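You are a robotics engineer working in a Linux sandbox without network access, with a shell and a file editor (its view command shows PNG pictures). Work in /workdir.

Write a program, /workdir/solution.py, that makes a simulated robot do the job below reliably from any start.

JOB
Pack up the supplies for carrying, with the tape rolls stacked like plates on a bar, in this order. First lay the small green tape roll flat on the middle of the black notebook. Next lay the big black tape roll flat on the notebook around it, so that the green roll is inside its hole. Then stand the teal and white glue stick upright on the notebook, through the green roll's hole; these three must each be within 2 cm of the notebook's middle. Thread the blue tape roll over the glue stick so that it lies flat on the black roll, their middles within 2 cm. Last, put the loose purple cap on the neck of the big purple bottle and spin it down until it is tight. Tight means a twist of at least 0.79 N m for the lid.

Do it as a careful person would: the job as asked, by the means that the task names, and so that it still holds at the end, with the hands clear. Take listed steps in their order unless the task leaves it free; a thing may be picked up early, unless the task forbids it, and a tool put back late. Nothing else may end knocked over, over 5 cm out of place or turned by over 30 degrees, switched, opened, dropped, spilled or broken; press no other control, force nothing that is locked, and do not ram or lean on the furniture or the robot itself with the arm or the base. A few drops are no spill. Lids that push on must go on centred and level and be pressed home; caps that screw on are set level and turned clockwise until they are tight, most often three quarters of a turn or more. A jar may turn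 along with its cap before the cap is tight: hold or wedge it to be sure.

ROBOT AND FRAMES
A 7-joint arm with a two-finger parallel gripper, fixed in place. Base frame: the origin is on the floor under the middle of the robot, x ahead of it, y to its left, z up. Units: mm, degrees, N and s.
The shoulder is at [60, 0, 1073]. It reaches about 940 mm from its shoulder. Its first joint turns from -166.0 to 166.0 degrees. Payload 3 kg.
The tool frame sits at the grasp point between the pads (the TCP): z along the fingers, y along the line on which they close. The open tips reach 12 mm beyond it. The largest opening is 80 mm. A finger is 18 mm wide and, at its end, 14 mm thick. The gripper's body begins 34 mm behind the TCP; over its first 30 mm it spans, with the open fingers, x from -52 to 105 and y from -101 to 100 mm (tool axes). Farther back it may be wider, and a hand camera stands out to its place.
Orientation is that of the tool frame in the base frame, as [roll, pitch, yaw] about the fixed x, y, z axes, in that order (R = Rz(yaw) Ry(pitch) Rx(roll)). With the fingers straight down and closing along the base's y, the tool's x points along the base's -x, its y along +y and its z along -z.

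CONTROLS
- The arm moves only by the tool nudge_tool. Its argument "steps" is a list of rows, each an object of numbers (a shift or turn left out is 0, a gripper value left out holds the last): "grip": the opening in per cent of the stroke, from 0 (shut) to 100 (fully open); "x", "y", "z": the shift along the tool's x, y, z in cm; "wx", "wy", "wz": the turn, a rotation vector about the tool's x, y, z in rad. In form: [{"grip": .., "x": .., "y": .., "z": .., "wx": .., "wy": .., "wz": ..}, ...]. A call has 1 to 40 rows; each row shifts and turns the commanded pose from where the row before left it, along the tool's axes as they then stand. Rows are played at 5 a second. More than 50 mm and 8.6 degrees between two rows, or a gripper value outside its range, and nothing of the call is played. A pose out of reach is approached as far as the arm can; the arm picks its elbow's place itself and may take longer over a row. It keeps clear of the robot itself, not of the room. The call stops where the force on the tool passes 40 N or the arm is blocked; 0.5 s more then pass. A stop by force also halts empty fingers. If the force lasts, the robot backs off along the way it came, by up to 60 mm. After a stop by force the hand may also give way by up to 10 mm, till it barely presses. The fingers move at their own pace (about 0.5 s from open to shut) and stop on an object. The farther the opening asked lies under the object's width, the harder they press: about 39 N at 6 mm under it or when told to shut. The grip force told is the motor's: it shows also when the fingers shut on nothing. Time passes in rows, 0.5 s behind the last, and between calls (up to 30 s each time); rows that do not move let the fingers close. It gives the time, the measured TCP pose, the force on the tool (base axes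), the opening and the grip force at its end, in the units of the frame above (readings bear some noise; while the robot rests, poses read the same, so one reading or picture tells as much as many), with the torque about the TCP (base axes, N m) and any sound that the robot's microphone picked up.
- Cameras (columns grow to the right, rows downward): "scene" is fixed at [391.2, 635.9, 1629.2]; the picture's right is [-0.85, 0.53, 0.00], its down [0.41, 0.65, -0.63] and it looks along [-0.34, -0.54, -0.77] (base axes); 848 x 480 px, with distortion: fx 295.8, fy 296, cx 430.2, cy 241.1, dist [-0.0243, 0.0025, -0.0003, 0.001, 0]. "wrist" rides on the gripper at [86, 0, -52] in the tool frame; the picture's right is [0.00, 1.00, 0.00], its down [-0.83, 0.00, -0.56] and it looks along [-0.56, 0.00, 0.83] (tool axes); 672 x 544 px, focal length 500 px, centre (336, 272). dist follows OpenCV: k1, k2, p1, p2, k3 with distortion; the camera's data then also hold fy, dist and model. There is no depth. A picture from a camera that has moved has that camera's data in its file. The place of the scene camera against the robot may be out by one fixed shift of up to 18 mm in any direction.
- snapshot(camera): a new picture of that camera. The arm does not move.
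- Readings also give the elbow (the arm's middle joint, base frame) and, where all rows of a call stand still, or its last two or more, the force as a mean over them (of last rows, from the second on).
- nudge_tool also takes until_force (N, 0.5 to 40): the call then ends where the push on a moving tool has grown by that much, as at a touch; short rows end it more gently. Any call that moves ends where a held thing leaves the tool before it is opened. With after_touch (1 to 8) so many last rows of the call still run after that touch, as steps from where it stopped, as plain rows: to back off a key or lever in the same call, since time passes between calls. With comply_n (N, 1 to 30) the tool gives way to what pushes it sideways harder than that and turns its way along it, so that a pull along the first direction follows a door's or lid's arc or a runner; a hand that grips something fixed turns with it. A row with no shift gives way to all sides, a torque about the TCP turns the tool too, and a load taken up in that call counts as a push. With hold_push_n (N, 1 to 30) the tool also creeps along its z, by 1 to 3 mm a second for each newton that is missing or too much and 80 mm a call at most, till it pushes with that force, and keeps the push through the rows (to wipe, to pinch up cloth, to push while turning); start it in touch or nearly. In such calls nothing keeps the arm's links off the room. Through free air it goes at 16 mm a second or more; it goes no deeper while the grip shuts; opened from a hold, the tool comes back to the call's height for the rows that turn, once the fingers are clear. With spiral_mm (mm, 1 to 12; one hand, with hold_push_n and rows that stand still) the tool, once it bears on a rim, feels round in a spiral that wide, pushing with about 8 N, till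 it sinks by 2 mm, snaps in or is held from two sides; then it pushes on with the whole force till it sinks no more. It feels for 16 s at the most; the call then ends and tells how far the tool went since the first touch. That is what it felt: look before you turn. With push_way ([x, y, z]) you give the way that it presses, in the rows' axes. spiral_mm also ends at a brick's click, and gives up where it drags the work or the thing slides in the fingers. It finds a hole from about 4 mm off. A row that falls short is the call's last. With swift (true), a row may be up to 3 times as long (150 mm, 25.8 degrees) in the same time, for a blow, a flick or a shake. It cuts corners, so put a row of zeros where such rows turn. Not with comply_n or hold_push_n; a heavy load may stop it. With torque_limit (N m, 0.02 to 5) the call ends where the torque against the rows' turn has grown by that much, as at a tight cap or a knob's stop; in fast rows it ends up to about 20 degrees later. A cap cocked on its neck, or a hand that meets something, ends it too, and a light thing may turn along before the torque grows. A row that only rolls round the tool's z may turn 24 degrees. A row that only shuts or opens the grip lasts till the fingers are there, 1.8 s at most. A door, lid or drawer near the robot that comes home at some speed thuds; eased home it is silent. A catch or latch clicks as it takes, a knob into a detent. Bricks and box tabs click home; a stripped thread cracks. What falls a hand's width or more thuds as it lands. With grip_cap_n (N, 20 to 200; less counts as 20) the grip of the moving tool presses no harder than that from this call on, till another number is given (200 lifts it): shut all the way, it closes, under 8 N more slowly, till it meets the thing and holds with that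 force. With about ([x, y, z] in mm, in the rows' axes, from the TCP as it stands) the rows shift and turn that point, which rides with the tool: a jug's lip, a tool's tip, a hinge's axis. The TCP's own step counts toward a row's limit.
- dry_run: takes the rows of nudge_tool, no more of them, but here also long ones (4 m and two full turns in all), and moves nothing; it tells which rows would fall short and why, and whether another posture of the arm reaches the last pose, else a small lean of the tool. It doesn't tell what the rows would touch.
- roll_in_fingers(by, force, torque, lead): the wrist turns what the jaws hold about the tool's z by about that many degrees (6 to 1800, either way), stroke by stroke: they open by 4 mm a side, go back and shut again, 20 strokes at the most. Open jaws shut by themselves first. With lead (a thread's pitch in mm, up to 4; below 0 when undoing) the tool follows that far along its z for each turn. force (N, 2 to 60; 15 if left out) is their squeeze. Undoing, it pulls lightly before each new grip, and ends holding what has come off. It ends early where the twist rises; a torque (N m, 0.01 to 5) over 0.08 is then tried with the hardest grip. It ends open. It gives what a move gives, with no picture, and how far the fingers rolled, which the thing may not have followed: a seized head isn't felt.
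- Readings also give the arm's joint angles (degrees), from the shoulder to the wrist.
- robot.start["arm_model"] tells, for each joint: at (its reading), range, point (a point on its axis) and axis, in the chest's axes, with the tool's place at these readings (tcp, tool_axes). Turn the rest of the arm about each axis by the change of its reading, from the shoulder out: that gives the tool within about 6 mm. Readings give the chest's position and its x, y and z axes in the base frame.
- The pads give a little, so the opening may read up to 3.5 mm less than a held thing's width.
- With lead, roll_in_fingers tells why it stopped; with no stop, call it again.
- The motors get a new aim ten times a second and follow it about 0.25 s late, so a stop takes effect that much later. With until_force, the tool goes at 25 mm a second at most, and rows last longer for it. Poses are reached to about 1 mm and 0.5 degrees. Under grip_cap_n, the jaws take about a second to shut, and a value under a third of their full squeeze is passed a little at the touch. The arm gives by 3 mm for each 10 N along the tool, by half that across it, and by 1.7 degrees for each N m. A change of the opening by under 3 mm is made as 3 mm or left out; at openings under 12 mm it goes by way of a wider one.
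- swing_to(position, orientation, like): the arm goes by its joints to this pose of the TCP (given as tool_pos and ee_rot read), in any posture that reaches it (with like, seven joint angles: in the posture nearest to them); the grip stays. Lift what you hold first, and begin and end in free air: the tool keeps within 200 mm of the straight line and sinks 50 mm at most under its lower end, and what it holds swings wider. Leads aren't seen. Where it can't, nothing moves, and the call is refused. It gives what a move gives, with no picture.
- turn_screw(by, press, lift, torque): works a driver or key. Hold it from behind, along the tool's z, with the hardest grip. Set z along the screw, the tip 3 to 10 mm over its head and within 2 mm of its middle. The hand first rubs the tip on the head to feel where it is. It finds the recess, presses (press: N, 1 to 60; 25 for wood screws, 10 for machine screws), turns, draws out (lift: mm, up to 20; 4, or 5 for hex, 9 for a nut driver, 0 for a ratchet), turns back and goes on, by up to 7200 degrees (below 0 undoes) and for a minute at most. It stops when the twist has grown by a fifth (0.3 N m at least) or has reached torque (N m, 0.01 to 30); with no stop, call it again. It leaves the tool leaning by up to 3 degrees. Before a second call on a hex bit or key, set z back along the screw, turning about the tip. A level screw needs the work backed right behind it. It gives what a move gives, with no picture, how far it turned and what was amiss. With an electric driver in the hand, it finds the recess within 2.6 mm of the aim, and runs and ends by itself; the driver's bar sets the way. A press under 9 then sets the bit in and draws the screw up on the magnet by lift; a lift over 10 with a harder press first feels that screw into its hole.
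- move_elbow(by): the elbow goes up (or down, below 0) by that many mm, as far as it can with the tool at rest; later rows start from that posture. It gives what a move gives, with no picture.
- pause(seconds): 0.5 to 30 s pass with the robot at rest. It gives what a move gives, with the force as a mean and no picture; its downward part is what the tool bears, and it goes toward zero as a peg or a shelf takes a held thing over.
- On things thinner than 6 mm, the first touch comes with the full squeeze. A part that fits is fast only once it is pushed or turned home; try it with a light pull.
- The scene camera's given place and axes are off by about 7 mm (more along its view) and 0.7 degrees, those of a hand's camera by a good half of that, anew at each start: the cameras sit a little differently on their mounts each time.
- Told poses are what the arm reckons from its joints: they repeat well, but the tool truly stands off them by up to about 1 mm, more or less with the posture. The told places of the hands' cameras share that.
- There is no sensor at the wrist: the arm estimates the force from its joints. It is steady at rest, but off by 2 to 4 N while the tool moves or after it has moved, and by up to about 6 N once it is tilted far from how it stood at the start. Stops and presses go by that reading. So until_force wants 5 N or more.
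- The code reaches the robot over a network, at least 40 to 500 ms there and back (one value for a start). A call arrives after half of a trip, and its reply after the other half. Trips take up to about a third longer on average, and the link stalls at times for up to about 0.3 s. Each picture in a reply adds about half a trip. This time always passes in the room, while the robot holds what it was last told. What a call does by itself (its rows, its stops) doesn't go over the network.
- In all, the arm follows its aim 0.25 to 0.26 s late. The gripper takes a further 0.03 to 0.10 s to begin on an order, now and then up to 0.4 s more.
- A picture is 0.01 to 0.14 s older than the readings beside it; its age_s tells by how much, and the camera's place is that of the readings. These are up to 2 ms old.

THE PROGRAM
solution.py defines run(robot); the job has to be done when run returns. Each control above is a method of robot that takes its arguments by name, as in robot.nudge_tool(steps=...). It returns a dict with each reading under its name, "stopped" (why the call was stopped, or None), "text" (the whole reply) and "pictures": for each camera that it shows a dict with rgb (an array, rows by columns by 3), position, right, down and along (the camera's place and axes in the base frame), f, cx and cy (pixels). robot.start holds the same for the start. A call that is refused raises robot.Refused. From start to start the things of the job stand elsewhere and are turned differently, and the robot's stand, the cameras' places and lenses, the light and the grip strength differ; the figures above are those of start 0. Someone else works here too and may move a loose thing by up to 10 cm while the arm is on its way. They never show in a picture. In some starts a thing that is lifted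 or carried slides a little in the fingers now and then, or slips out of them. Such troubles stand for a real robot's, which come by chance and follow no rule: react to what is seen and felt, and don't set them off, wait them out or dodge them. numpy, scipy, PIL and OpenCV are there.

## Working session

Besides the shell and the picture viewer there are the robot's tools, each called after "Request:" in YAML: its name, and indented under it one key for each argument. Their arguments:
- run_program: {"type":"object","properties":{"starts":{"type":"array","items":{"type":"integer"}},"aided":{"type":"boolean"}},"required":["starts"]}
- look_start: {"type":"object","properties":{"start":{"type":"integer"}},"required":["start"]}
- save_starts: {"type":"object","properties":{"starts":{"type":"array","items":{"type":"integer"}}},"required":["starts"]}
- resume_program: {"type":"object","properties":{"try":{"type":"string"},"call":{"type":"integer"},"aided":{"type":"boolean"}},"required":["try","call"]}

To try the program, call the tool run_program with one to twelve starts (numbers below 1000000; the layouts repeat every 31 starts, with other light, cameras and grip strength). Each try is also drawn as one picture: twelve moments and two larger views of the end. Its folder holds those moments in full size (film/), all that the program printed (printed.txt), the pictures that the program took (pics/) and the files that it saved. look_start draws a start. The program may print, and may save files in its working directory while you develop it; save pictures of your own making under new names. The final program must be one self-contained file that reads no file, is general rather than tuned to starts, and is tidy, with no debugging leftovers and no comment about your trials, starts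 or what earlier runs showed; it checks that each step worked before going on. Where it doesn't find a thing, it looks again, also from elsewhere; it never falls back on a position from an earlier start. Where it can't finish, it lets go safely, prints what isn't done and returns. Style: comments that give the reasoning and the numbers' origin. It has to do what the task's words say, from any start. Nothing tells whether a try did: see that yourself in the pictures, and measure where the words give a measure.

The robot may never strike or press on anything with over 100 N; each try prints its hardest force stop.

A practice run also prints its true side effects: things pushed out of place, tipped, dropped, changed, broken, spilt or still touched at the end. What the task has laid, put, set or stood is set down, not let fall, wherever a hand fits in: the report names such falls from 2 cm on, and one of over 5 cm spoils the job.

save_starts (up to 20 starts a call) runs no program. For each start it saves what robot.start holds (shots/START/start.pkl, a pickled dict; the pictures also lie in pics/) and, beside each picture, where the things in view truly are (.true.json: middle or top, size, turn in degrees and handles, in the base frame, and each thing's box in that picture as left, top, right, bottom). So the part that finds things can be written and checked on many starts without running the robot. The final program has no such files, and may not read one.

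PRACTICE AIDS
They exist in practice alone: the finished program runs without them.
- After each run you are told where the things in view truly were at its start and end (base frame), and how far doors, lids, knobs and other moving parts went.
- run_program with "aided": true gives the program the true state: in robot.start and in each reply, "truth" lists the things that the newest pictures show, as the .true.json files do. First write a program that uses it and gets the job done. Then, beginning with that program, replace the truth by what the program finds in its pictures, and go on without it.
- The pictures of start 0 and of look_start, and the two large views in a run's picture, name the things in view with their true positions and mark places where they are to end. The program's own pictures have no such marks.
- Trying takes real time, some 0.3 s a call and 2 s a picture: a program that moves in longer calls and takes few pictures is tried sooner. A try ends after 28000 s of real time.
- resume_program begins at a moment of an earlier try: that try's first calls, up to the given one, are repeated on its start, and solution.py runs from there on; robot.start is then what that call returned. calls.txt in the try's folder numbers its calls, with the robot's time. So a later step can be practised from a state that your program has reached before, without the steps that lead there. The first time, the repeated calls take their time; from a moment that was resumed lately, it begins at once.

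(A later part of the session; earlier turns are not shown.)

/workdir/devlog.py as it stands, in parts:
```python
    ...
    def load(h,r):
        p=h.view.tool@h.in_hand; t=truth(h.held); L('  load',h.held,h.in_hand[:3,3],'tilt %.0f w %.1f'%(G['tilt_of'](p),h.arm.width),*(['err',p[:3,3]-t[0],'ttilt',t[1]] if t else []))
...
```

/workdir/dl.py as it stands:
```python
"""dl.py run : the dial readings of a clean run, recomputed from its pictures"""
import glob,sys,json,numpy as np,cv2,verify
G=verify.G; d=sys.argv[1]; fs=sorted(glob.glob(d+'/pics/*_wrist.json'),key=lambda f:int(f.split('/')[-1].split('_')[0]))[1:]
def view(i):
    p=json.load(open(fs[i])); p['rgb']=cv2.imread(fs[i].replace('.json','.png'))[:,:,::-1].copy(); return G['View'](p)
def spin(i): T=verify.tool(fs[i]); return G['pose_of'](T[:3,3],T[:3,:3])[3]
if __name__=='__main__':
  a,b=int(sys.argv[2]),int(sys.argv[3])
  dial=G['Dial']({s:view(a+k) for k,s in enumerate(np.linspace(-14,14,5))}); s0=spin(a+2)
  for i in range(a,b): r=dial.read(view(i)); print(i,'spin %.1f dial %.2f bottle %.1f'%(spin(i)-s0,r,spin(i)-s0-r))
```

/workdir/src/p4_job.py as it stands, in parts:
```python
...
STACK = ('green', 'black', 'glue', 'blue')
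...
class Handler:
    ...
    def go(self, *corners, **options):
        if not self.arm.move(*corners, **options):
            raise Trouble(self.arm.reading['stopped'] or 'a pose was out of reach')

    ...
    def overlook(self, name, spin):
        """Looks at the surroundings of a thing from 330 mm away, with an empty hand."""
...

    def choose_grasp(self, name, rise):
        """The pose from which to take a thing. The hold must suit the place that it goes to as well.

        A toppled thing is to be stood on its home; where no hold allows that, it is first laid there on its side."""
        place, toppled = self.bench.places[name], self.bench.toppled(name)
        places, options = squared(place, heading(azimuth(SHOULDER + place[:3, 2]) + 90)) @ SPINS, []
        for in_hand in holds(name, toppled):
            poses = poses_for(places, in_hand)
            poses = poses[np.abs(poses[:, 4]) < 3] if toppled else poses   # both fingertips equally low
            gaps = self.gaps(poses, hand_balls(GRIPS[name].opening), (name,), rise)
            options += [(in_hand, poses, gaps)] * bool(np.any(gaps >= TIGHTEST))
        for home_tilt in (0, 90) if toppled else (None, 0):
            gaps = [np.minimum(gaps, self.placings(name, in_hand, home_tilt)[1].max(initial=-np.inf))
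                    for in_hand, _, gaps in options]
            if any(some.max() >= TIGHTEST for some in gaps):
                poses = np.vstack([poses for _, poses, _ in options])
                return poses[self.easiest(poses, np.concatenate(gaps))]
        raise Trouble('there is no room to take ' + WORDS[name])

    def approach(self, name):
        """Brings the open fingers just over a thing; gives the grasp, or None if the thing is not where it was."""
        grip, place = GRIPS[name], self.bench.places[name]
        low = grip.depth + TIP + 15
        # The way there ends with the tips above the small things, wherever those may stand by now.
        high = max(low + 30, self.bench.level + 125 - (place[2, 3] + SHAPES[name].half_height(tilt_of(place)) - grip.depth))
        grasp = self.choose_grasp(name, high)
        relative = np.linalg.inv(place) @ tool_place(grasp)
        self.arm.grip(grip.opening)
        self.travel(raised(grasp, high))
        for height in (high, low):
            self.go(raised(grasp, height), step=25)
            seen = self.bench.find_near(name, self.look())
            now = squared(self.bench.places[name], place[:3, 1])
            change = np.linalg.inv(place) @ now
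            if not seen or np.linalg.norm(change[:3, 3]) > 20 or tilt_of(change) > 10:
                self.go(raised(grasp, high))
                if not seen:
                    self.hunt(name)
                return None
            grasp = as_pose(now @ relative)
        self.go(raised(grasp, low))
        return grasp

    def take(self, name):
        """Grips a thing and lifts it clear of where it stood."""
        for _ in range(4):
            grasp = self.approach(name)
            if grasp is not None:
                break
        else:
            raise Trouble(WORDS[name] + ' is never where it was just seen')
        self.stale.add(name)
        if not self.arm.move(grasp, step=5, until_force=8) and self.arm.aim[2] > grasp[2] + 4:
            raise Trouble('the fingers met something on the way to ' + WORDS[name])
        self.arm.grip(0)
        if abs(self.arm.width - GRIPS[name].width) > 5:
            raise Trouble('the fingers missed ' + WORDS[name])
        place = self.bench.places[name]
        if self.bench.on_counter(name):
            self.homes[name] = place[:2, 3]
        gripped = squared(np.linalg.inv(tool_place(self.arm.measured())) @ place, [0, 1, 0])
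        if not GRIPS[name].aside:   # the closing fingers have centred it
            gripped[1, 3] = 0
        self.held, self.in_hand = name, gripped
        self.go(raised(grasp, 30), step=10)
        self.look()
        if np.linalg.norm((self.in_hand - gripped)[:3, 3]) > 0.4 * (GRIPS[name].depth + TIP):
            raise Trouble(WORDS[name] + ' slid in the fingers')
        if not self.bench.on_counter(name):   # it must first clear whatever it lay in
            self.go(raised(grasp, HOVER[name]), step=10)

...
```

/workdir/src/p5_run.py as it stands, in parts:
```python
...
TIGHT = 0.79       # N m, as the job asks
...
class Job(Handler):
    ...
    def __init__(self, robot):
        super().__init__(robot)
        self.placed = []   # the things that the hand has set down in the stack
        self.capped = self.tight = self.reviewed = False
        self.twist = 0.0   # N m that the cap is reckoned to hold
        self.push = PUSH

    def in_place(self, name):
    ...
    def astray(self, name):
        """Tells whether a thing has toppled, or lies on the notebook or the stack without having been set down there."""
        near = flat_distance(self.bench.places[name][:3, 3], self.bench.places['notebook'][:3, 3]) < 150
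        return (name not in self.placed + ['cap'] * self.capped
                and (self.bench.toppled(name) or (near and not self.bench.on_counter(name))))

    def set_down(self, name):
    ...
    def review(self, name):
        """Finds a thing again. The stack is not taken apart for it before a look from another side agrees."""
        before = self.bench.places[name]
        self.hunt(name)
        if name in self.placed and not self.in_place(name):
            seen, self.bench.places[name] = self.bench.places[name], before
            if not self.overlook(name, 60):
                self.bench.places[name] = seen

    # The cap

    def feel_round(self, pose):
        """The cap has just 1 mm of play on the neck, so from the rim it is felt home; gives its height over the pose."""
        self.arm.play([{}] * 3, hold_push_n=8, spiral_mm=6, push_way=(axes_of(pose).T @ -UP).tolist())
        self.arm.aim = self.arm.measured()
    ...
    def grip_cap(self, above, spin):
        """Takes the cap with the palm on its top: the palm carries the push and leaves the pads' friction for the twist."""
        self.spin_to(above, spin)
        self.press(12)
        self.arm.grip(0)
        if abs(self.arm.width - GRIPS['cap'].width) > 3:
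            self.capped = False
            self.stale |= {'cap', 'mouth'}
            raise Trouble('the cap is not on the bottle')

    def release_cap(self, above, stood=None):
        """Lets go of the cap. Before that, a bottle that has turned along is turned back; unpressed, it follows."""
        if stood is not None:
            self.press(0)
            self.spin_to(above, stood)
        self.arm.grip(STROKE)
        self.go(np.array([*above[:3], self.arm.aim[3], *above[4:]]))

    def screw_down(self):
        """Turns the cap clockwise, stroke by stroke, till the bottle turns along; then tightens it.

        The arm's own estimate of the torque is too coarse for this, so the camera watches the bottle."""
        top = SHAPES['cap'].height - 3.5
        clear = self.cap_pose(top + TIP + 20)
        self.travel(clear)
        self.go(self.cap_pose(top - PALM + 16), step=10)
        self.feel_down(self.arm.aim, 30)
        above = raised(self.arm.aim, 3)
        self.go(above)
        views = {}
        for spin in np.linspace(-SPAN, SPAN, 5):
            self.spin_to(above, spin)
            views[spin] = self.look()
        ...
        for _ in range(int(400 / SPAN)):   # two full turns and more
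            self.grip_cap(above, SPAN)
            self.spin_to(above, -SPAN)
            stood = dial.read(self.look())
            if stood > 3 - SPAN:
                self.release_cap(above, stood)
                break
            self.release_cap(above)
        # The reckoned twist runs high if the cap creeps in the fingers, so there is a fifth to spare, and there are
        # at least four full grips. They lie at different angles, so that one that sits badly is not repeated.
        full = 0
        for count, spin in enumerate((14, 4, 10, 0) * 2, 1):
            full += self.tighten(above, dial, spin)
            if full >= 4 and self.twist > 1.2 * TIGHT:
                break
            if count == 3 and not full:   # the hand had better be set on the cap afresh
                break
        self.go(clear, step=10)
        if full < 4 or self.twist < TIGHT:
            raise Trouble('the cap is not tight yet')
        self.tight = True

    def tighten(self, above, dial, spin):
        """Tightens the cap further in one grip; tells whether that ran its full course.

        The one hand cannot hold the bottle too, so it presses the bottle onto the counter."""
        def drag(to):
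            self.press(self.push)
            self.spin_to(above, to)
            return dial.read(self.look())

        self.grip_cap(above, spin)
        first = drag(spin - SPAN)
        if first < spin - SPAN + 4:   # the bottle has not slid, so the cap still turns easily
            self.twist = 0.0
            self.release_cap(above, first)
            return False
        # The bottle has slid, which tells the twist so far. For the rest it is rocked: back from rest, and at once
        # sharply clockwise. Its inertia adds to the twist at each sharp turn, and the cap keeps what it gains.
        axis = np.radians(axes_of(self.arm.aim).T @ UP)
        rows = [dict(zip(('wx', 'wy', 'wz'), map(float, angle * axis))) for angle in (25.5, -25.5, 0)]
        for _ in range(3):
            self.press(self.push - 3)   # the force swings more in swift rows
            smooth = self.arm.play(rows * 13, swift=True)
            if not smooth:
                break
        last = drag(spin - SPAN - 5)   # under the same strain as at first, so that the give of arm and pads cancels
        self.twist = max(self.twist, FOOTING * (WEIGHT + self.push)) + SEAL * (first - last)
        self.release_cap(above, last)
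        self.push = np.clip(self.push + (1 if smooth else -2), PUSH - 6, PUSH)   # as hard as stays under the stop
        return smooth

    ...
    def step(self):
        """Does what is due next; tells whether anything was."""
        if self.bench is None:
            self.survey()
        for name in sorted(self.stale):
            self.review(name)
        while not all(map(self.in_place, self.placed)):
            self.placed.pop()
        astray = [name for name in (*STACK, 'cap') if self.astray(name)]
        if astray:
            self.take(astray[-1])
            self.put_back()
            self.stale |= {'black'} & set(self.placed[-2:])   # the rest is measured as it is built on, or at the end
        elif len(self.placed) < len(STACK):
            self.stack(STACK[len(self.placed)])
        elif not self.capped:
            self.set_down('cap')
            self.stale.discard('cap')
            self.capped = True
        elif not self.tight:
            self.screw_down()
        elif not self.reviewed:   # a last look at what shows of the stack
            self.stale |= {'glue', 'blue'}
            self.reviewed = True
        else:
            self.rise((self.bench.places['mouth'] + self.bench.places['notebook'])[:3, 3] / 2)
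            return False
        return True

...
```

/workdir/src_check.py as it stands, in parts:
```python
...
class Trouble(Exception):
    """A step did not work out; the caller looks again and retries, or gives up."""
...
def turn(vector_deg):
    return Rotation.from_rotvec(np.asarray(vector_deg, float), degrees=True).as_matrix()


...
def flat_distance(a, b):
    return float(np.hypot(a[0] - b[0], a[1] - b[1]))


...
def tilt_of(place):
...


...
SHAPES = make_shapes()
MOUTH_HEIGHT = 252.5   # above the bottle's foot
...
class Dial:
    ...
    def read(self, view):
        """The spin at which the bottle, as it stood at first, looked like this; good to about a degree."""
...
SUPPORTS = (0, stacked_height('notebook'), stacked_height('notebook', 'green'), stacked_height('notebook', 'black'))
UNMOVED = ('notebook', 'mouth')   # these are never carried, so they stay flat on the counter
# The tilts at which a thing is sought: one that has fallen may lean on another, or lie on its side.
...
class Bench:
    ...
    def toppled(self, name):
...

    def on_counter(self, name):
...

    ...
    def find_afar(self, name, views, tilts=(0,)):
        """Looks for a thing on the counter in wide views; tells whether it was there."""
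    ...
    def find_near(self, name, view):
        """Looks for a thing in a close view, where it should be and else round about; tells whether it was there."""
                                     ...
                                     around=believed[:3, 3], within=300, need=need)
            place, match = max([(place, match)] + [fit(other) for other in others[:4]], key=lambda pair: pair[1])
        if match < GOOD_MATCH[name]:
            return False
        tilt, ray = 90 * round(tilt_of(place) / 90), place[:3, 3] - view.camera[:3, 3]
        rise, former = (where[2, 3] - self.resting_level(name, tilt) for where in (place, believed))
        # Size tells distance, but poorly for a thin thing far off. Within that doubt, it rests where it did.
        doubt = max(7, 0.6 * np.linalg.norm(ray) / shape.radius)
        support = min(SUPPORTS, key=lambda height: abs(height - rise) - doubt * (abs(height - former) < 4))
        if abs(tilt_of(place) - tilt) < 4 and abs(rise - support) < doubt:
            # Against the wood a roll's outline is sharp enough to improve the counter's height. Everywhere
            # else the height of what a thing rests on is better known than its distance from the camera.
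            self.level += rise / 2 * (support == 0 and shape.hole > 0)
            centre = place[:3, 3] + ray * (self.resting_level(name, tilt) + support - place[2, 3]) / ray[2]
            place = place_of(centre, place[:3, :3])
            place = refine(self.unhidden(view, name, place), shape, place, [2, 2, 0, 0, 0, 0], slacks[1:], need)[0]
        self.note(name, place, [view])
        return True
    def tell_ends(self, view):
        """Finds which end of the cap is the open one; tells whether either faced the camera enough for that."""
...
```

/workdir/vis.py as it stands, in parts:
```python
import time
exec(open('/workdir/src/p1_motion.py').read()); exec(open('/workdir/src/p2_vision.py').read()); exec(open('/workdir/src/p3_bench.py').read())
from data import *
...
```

View /workdir/tmp_a.png

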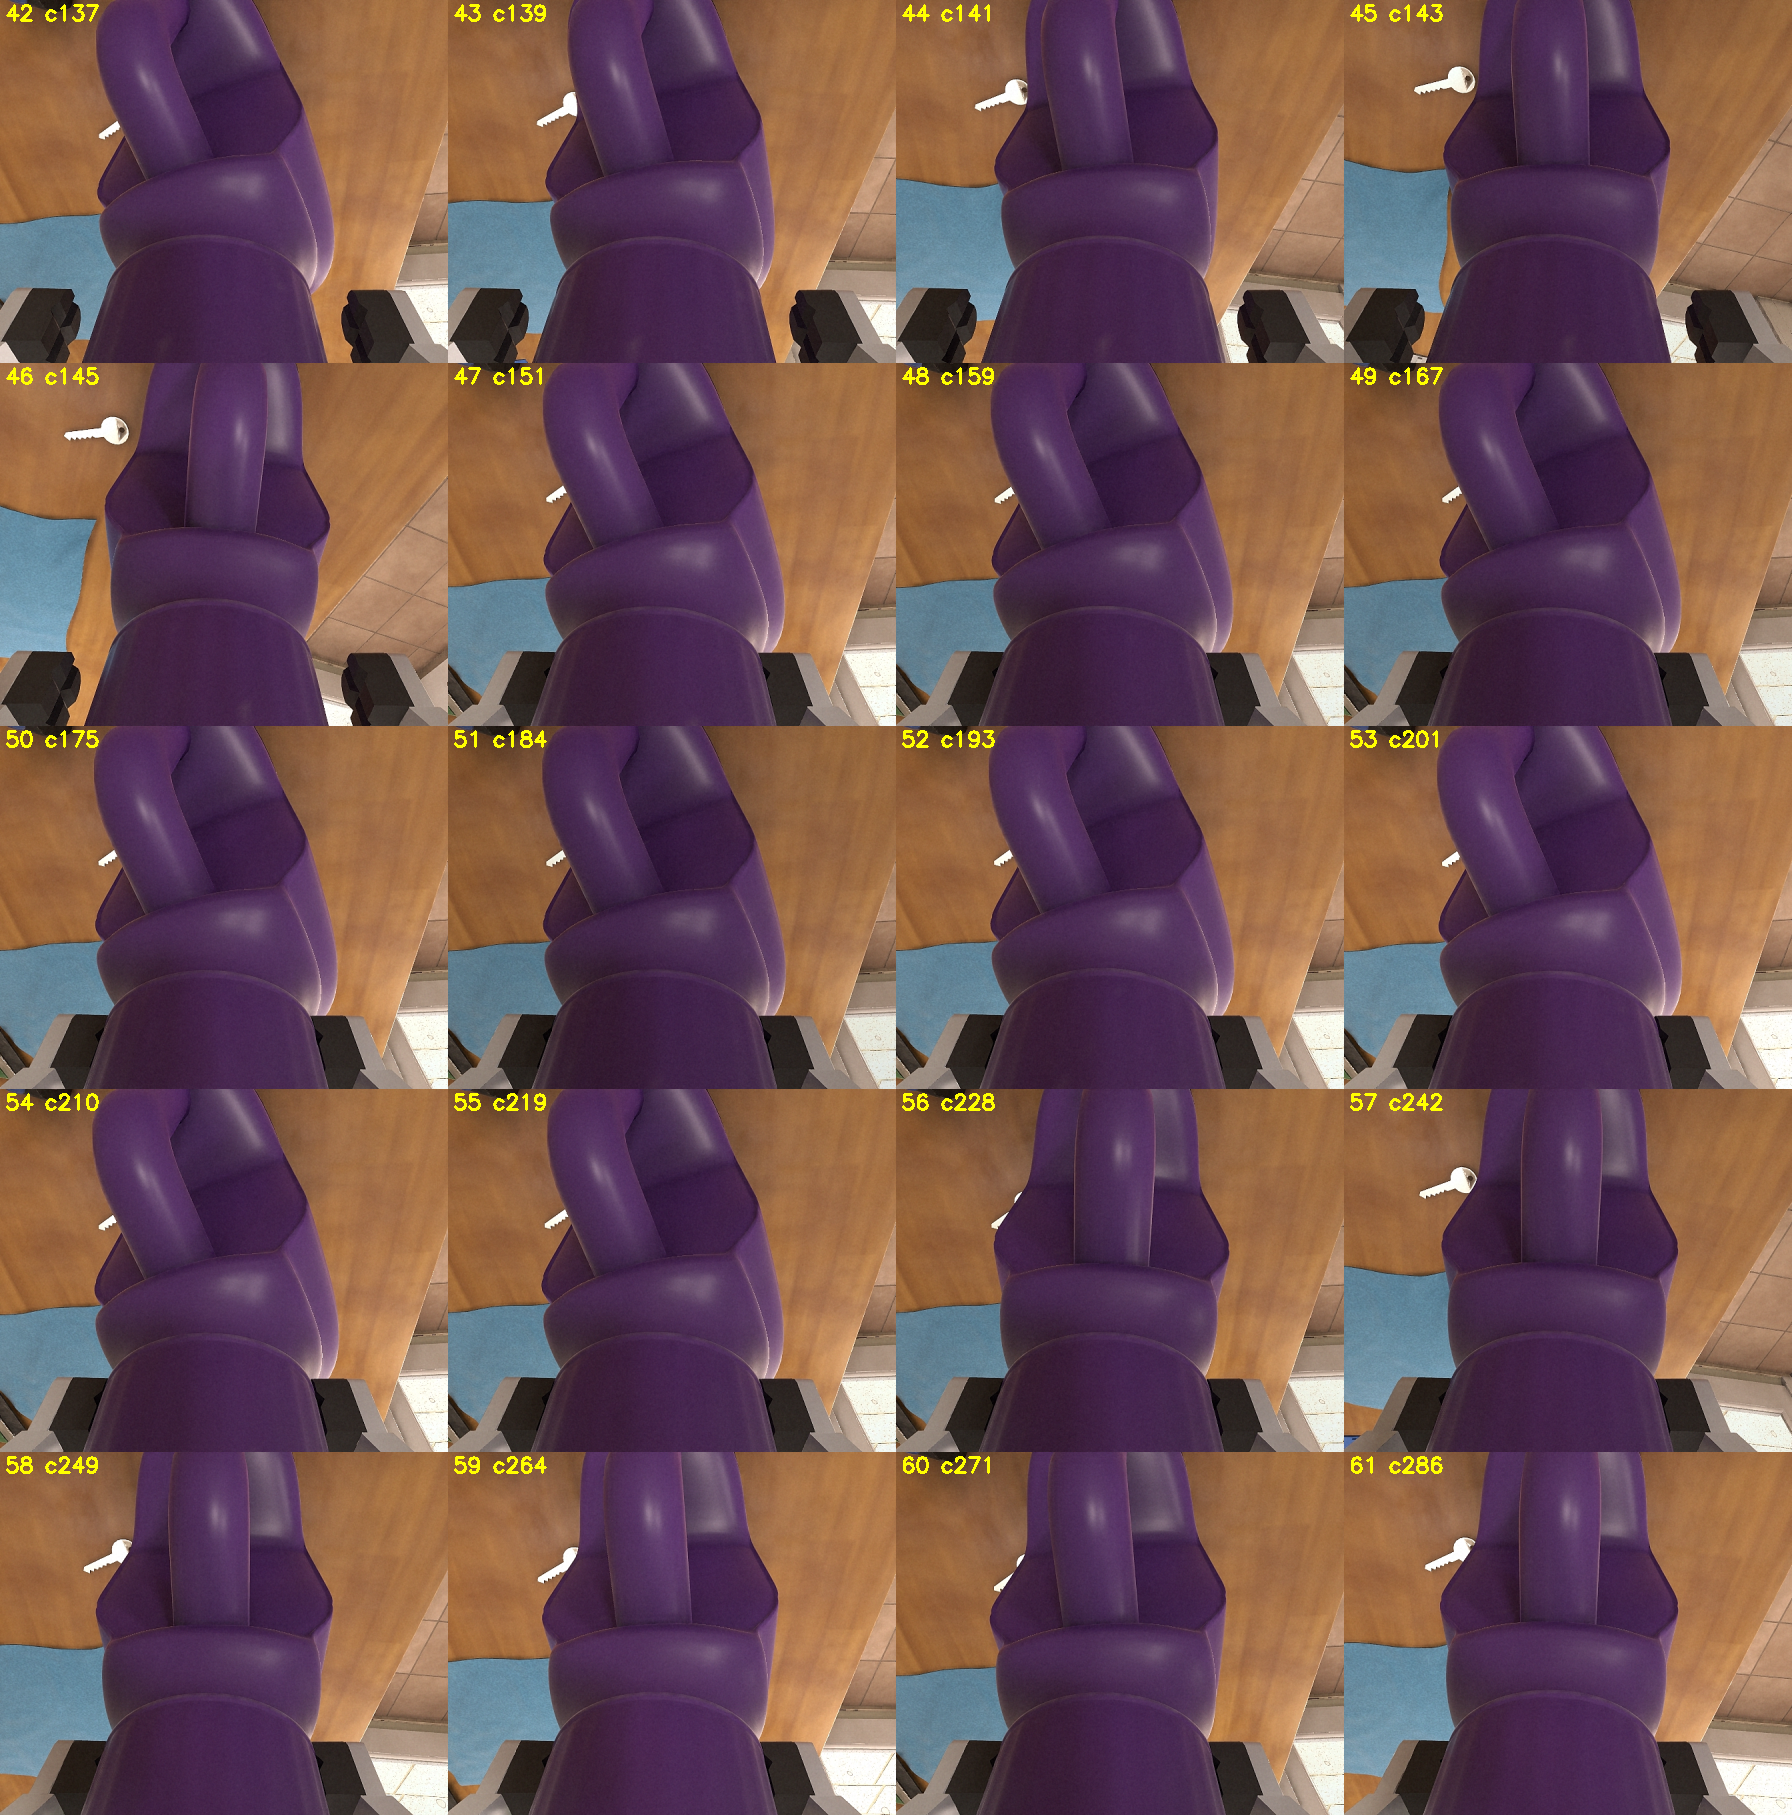

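View /workdir/tmp.png

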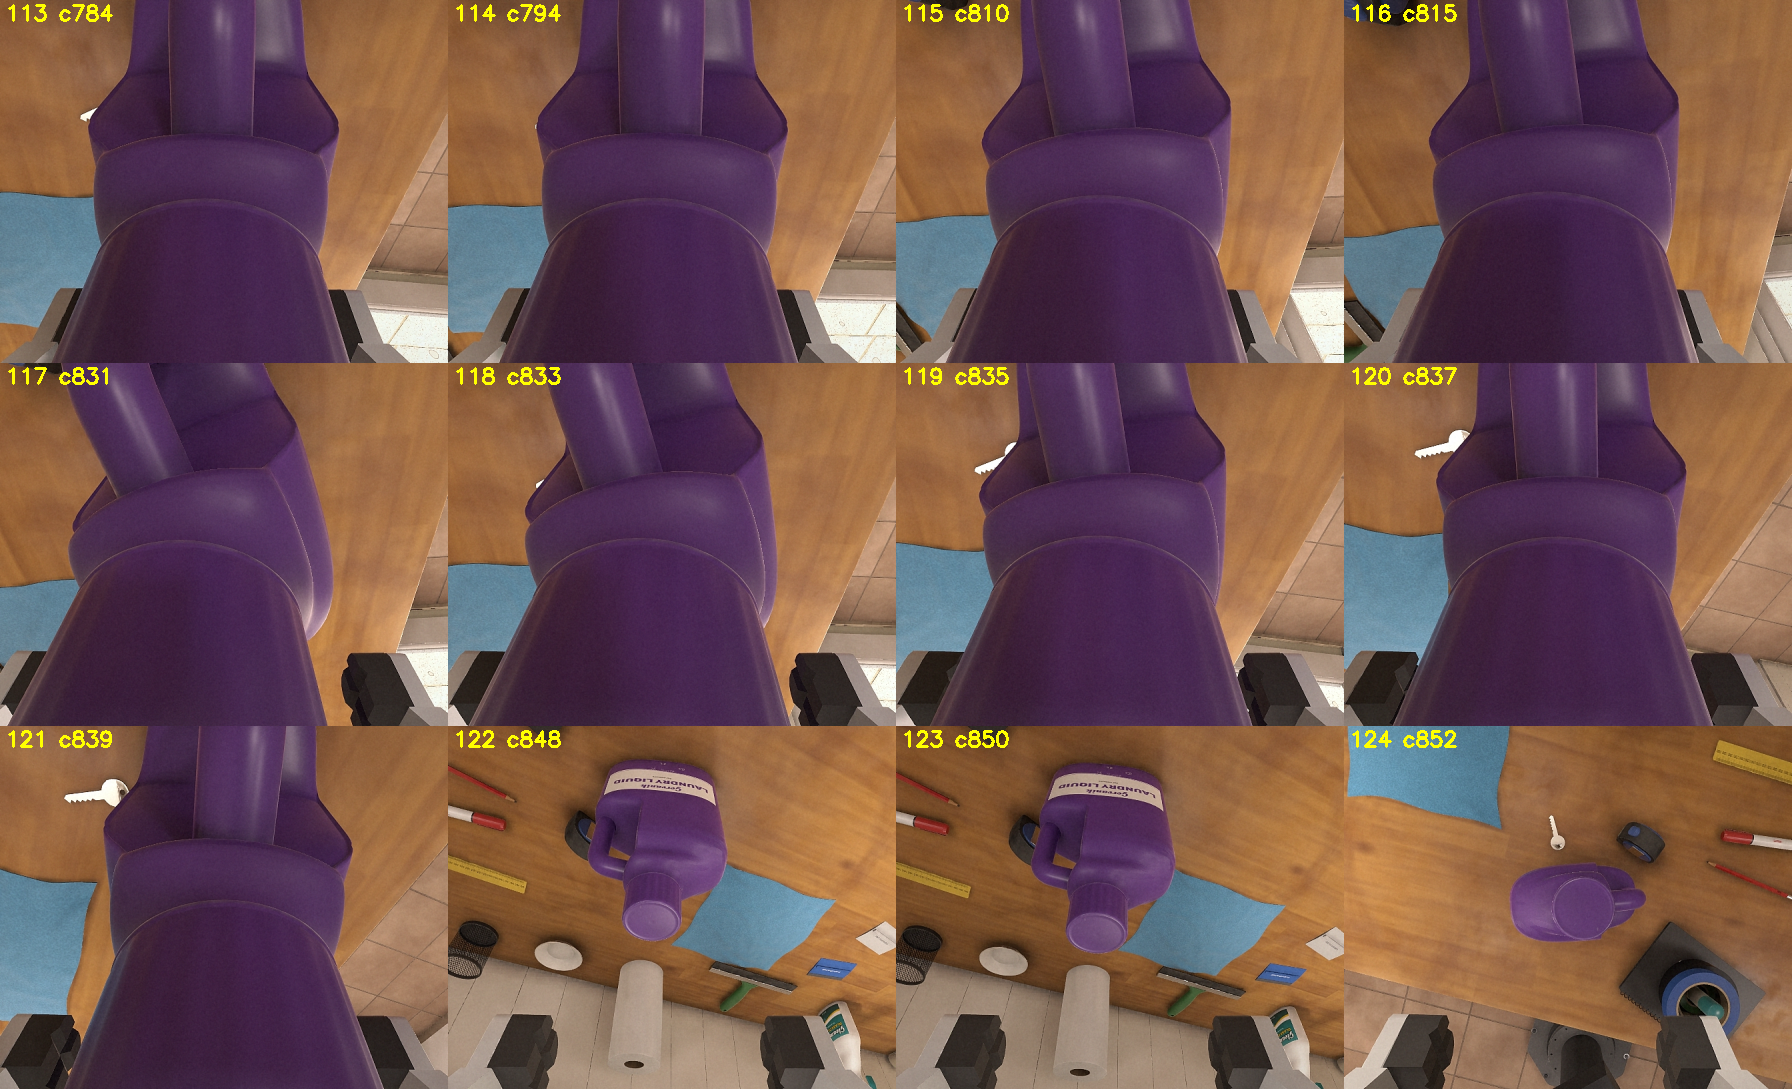

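```bash
cd /workdir; cp -r src src_v5; python3 - <<'E'
def edit(p,*pairs):
    s=open(p).read()
    for old,new in pairs:
        assert s.count(old)==1,(p,old); s=s.replace(old,new)
    open(p,'w').write(s)

edit('src/p3_bench.py',
("""UNMOVED = ('notebook', 'mouth')""","""CAP_SEAT = MOUTH_HEIGHT - 5.5     # and that of the cap's rim once it is screwed down
UNMOVED = ('notebook', 'mouth')"""),
("""        support = min(SUPPORTS, key=lambda height: abs(height - rise) - doubt * (abs(height - former) < 4))
""","""        support = min(SUPPORTS + (CAP_SEAT,) * (name == 'cap'),
                      key=lambda height: abs(height - rise) - doubt * (abs(height - former) < 4))
"""))

edit('src/p4_job.py',
("""    def choose_grasp(self, name, rise):
        \"\"\"The pose from which to take a thing. The hold must suit the place that it goes to as well.
""","""    def choose_grasp(self, name, rise, homeward):
        \"\"\"The pose from which to take a thing. The hold must suit where it goes as well: its goal, or its home.
"""),
("for home_tilt in (0, 90) if toppled else (None, 0):","for home_tilt in (0, 90) if toppled else (0,) if homeward else (None, 0):"),
("    def approach(self, name):","    def approach(self, name, homeward):"),
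("grasp = self.choose_grasp(name, high)","grasp = self.choose_grasp(name, high, homeward)"),
("    def take(self, name):","    def take(self, name, homeward=False):"),
("grasp = self.approach(name)","grasp = self.approach(name, homeward)"))

edit('src/p5_run.py',
("""        self.twist = 0.0   # N m that the cap is reckoned to hold
""","""        self.twist = 0.0   # N m that the cap is reckoned to hold
        self.steady = 0    # full grips of rocking since the cap last came back
"""),
("""        \"\"\"Tells whether a thing has toppled, or lies on the notebook or the stack without having been set down there.\"\"\"
        near = flat_distance(self.bench.places[name][:3, 3], self.bench.places['notebook'][:3, 3]) < 150
        return (name not in self.placed + ['cap'] * self.capped
                and (self.bench.toppled(name) or (near and not self.bench.on_counter(name))))
""","""        \"\"\"Tells whether a thing must first go home: it has toppled, or lies on notebook or stack aslant or out of turn.\"\"\"
        place = self.bench.places[name]
        near = flat_distance(place[:3, 3], self.bench.places['notebook'][:3, 3]) < 150
        ready = name == (*STACK, 'cap')[len(self.placed)] and tilt_of(place) < 6
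        return (name not in self.placed + ['cap'] * self.capped and not ready
                and (self.bench.toppled(name) or (near and not self.bench.on_counter(name))))
"""),
("""            if not self.overlook(name, 60):
                self.bench.places[name] = seen
""","""            if not self.overlook(name, 60):
                self.bench.places[name] = seen
        if name == 'cap' and self.capped:
            cap = self.bench.places[name][:3, 3]
            self.capped = cap[2] > self.bench.level + CAP_SEAT
            if self.capped:   # the bottle creeps as it is rocked, and only the cap still tells where its mouth is
                self.bench.places['mouth'][:2, 3] = cap[:2]
"""),
("""            self.capped = False
            self.stale |= {'cap', 'mouth'}
            raise Trouble('the cap is not on the bottle')
""","""            raise Trouble('the fingers missed the cap on the bottle')
"""),
("""        top = SHAPES['cap'].height - 3.5
""","""        top = SHAPES['cap'].height - 3.5
        self.stale.add('cap')
"""),
("""        # The reckoned twist runs high if the cap creeps in the fingers, so there is a fifth to spare, and there are
        # at least four full grips. They lie at different angles, so that one that sits badly is not repeated.
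        full = 0
        for count, spin in enumerate((14, 4, 10, 0) * 2, 1):
            full += self.tighten(above, dial, spin)
            if full >= 4 and self.twist > 1.2 * TIGHT:
                break
            if count == 3 and not full:   # the hand had better be set on the cap afresh
                break
        self.go(clear, step=10)
        if full < 4 or self.twist < TIGHT:
            raise Trouble('the cap is not tight yet')
        self.tight = True
""","""        # The grips lie at different angles, so that one that sits badly is not repeated.
        full = 0
        for count, spin in enumerate((14, 4, 10, 0) * 2, 1):
            full += self.tighten(above, dial, spin)
            # The reckoned twist runs high if the cap creeps in the fingers, hence four grips and a fifth to spare.
            # It runs low if the bottle clings to the counter; but the rocking twists with about 1 N m, and a cap
            # that has taken six grips of it without coming back holds that much.
            self.tight = (full >= 4 and self.twist > 1.2 * TIGHT) or self.steady >= 6
            if self.tight or (count == 3 and not full):   # without a full grip, the hand is set on afresh
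                break
        self.go(clear, step=10)
        if not self.tight:
            raise Trouble('the cap is not tight yet')
        self.stale.discard('cap')
"""),
("""            self.twist = 0.0
            self.release_cap(above, first)
""","""            self.twist, self.steady = 0.0, 0
            self.release_cap(above, first)
"""),
("""        self.release_cap(above, last)
""","""        self.steady = self.steady + smooth if last < first + 2 else 0   # two readings may differ by 2 degrees
        self.release_cap(above, last)
"""),
("            self.take(astray[-1])","            self.take(astray[-1], homeward=True)"))
E
./build.sh; cp solution.py src_check.py; cat > tcap.py <<'E'
import sys,numpy as np,time
sys.argv=['x','runs/069_start344']
import dl; G=dl.G; np.set_printoptions(precision=1,suppress=True)
import json,cv2
def pic(i):
    p=json.load(open(dl.fs[i])); p['rgb']=cv2.imread(dl.fs[i].replace('.json','.png'))[:,:,::-1].copy(); return p
P=[pic(i) for i in range(12)]; err=G['calibrate'](P,80)[0]; print(err)
V=lambda i:G['View'](pic(i),err,G['finger_corners'](80))
views=[V(i) for i in range(12)]; b=G['Bench'](views)
for n in G['WORDS']: b.find_afar(n,views)
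print(b.level,b.places['mouth'][:3,3]); b.level=910.
for i in (122,123,124,139,140,155):
  for bel in ([292,628,1179],[305,622,1179]):
    b.places['cap']=G['place_of'](bel); v=V(i); r=b.find_near('cap',v); p=b.places['cap']
    print(i,r,p[:3,3]-[309,620,1177],'tilt %.0f'%G['tilt_of'](p),G['outline_match'](v,G['SHAPES']['cap'],p[None],1.5,.45),b.tell_ends(v),'%.0f'%G['tilt_of'](b.places['cap']))
E
python3 tcap.py; awk 'NR>=125 && NR<=130' runs/069_start344/calls.txt
```

```text
1397 solution.py
[-1.2  3.9  2.8]
909.5165539186247 [ 293.5  628.1 1162. ]
122 True [-0.6  2.1  0. ] tilt 0 (array([0.6]), array([1.])) True 0
122 True [-0.6  2.1  0. ] tilt 0 (array([0.6]), array([1.])) True 0
123 True [-0.9  1.2  0. ] tilt 0 (array([0.6]), array([1.])) True 0
123 True [-0.9  1.2  0. ] tilt 0 (array([0.6]), array([1.])) True 0
124 False [-17.   8.   2.] tilt 0 (array([0.1]), array([1.])) True 0
124 False [-4.  2.  2.] tilt 0 (array([0.2]), array([1.])) True 0
139 True [-0.5  1.6  0. ] tilt 0 (array([0.6]), array([1.])) True 0
139 True [-0.5  1.6  0. ] tilt 0 (array([0.6]), array([1.])) True 0
140 False [-17.   8.   2.] tilt 0 (array([0.1]), array([1.])) True 0
140 False [-4.  2.  2.] tilt 0 (array([0.2]), array([1.])) True 0
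155 True [-0.6  1.7  0. ] tilt 0 (array([0.6]), array([1.])) True 0
155 True [-0.6  1.7  0. ] tilt 0 (array([0.6]), array([1.])) True 0
125 184.5 s nudge_tool
126 184.7 s snapshot
127 185.9 s nudge_tool
128 188.2 s nudge_tool
129 195.2 s nudge_tool
130 196.3 s nudge_tool
```

```bash
cd /workdir; ls; cat mode.txt; wc -l solution.py src/*
```

```text
__pycache__
build.sh
capx.py
data.py
dev.py
devlog.py
dial2.py
dial3.py
dial4.py
dialx.py
dl.py
ev.sh
final_candidate.py
fk.py
lib.py
lidstart.json
lidstart.py
mkstate.py
mode.txt
mont.py
mp.py
pics
plan_fail.pkl
pr.sh
replay.py
runs
score.py
setcall.py
shots
showlog.py
solution.py
src
src_check.py
src_v1
src_v2
src_v3
src_v4
src_v5
start0
state.pkl
stub_stack.py
summ.py
t1.py
t10.py
t11.py
t12.py
t2.py
t3.py
t4.py
t5.py
t6.py
t7.py
t8.py
t9.py
tb.py
tc.py
tcap.py
tg.py
tg2.py
tg3.py
tg4.py
tg5.py
th.py
tj.py
tl.py
tl2.py
tm.py
tm2.py
tmp.png
tmp_a.png
tmp_scene.png
tmp_scene10.png
tmp_scene5.png
tr.py
truth061.txt
truth063.txt
trv.py
trv2.py
ts.py
tt.py
tw.py
v
verify.py
vis.py
  1397 solution.py
     5 src/dev_tail.py
   236 src/p1_motion.py
   312 src/p2_vision.py
   244 src/p3_bench.py
   339 src/p4_job.py
   266 src/p5_run.py
  2799 total
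```

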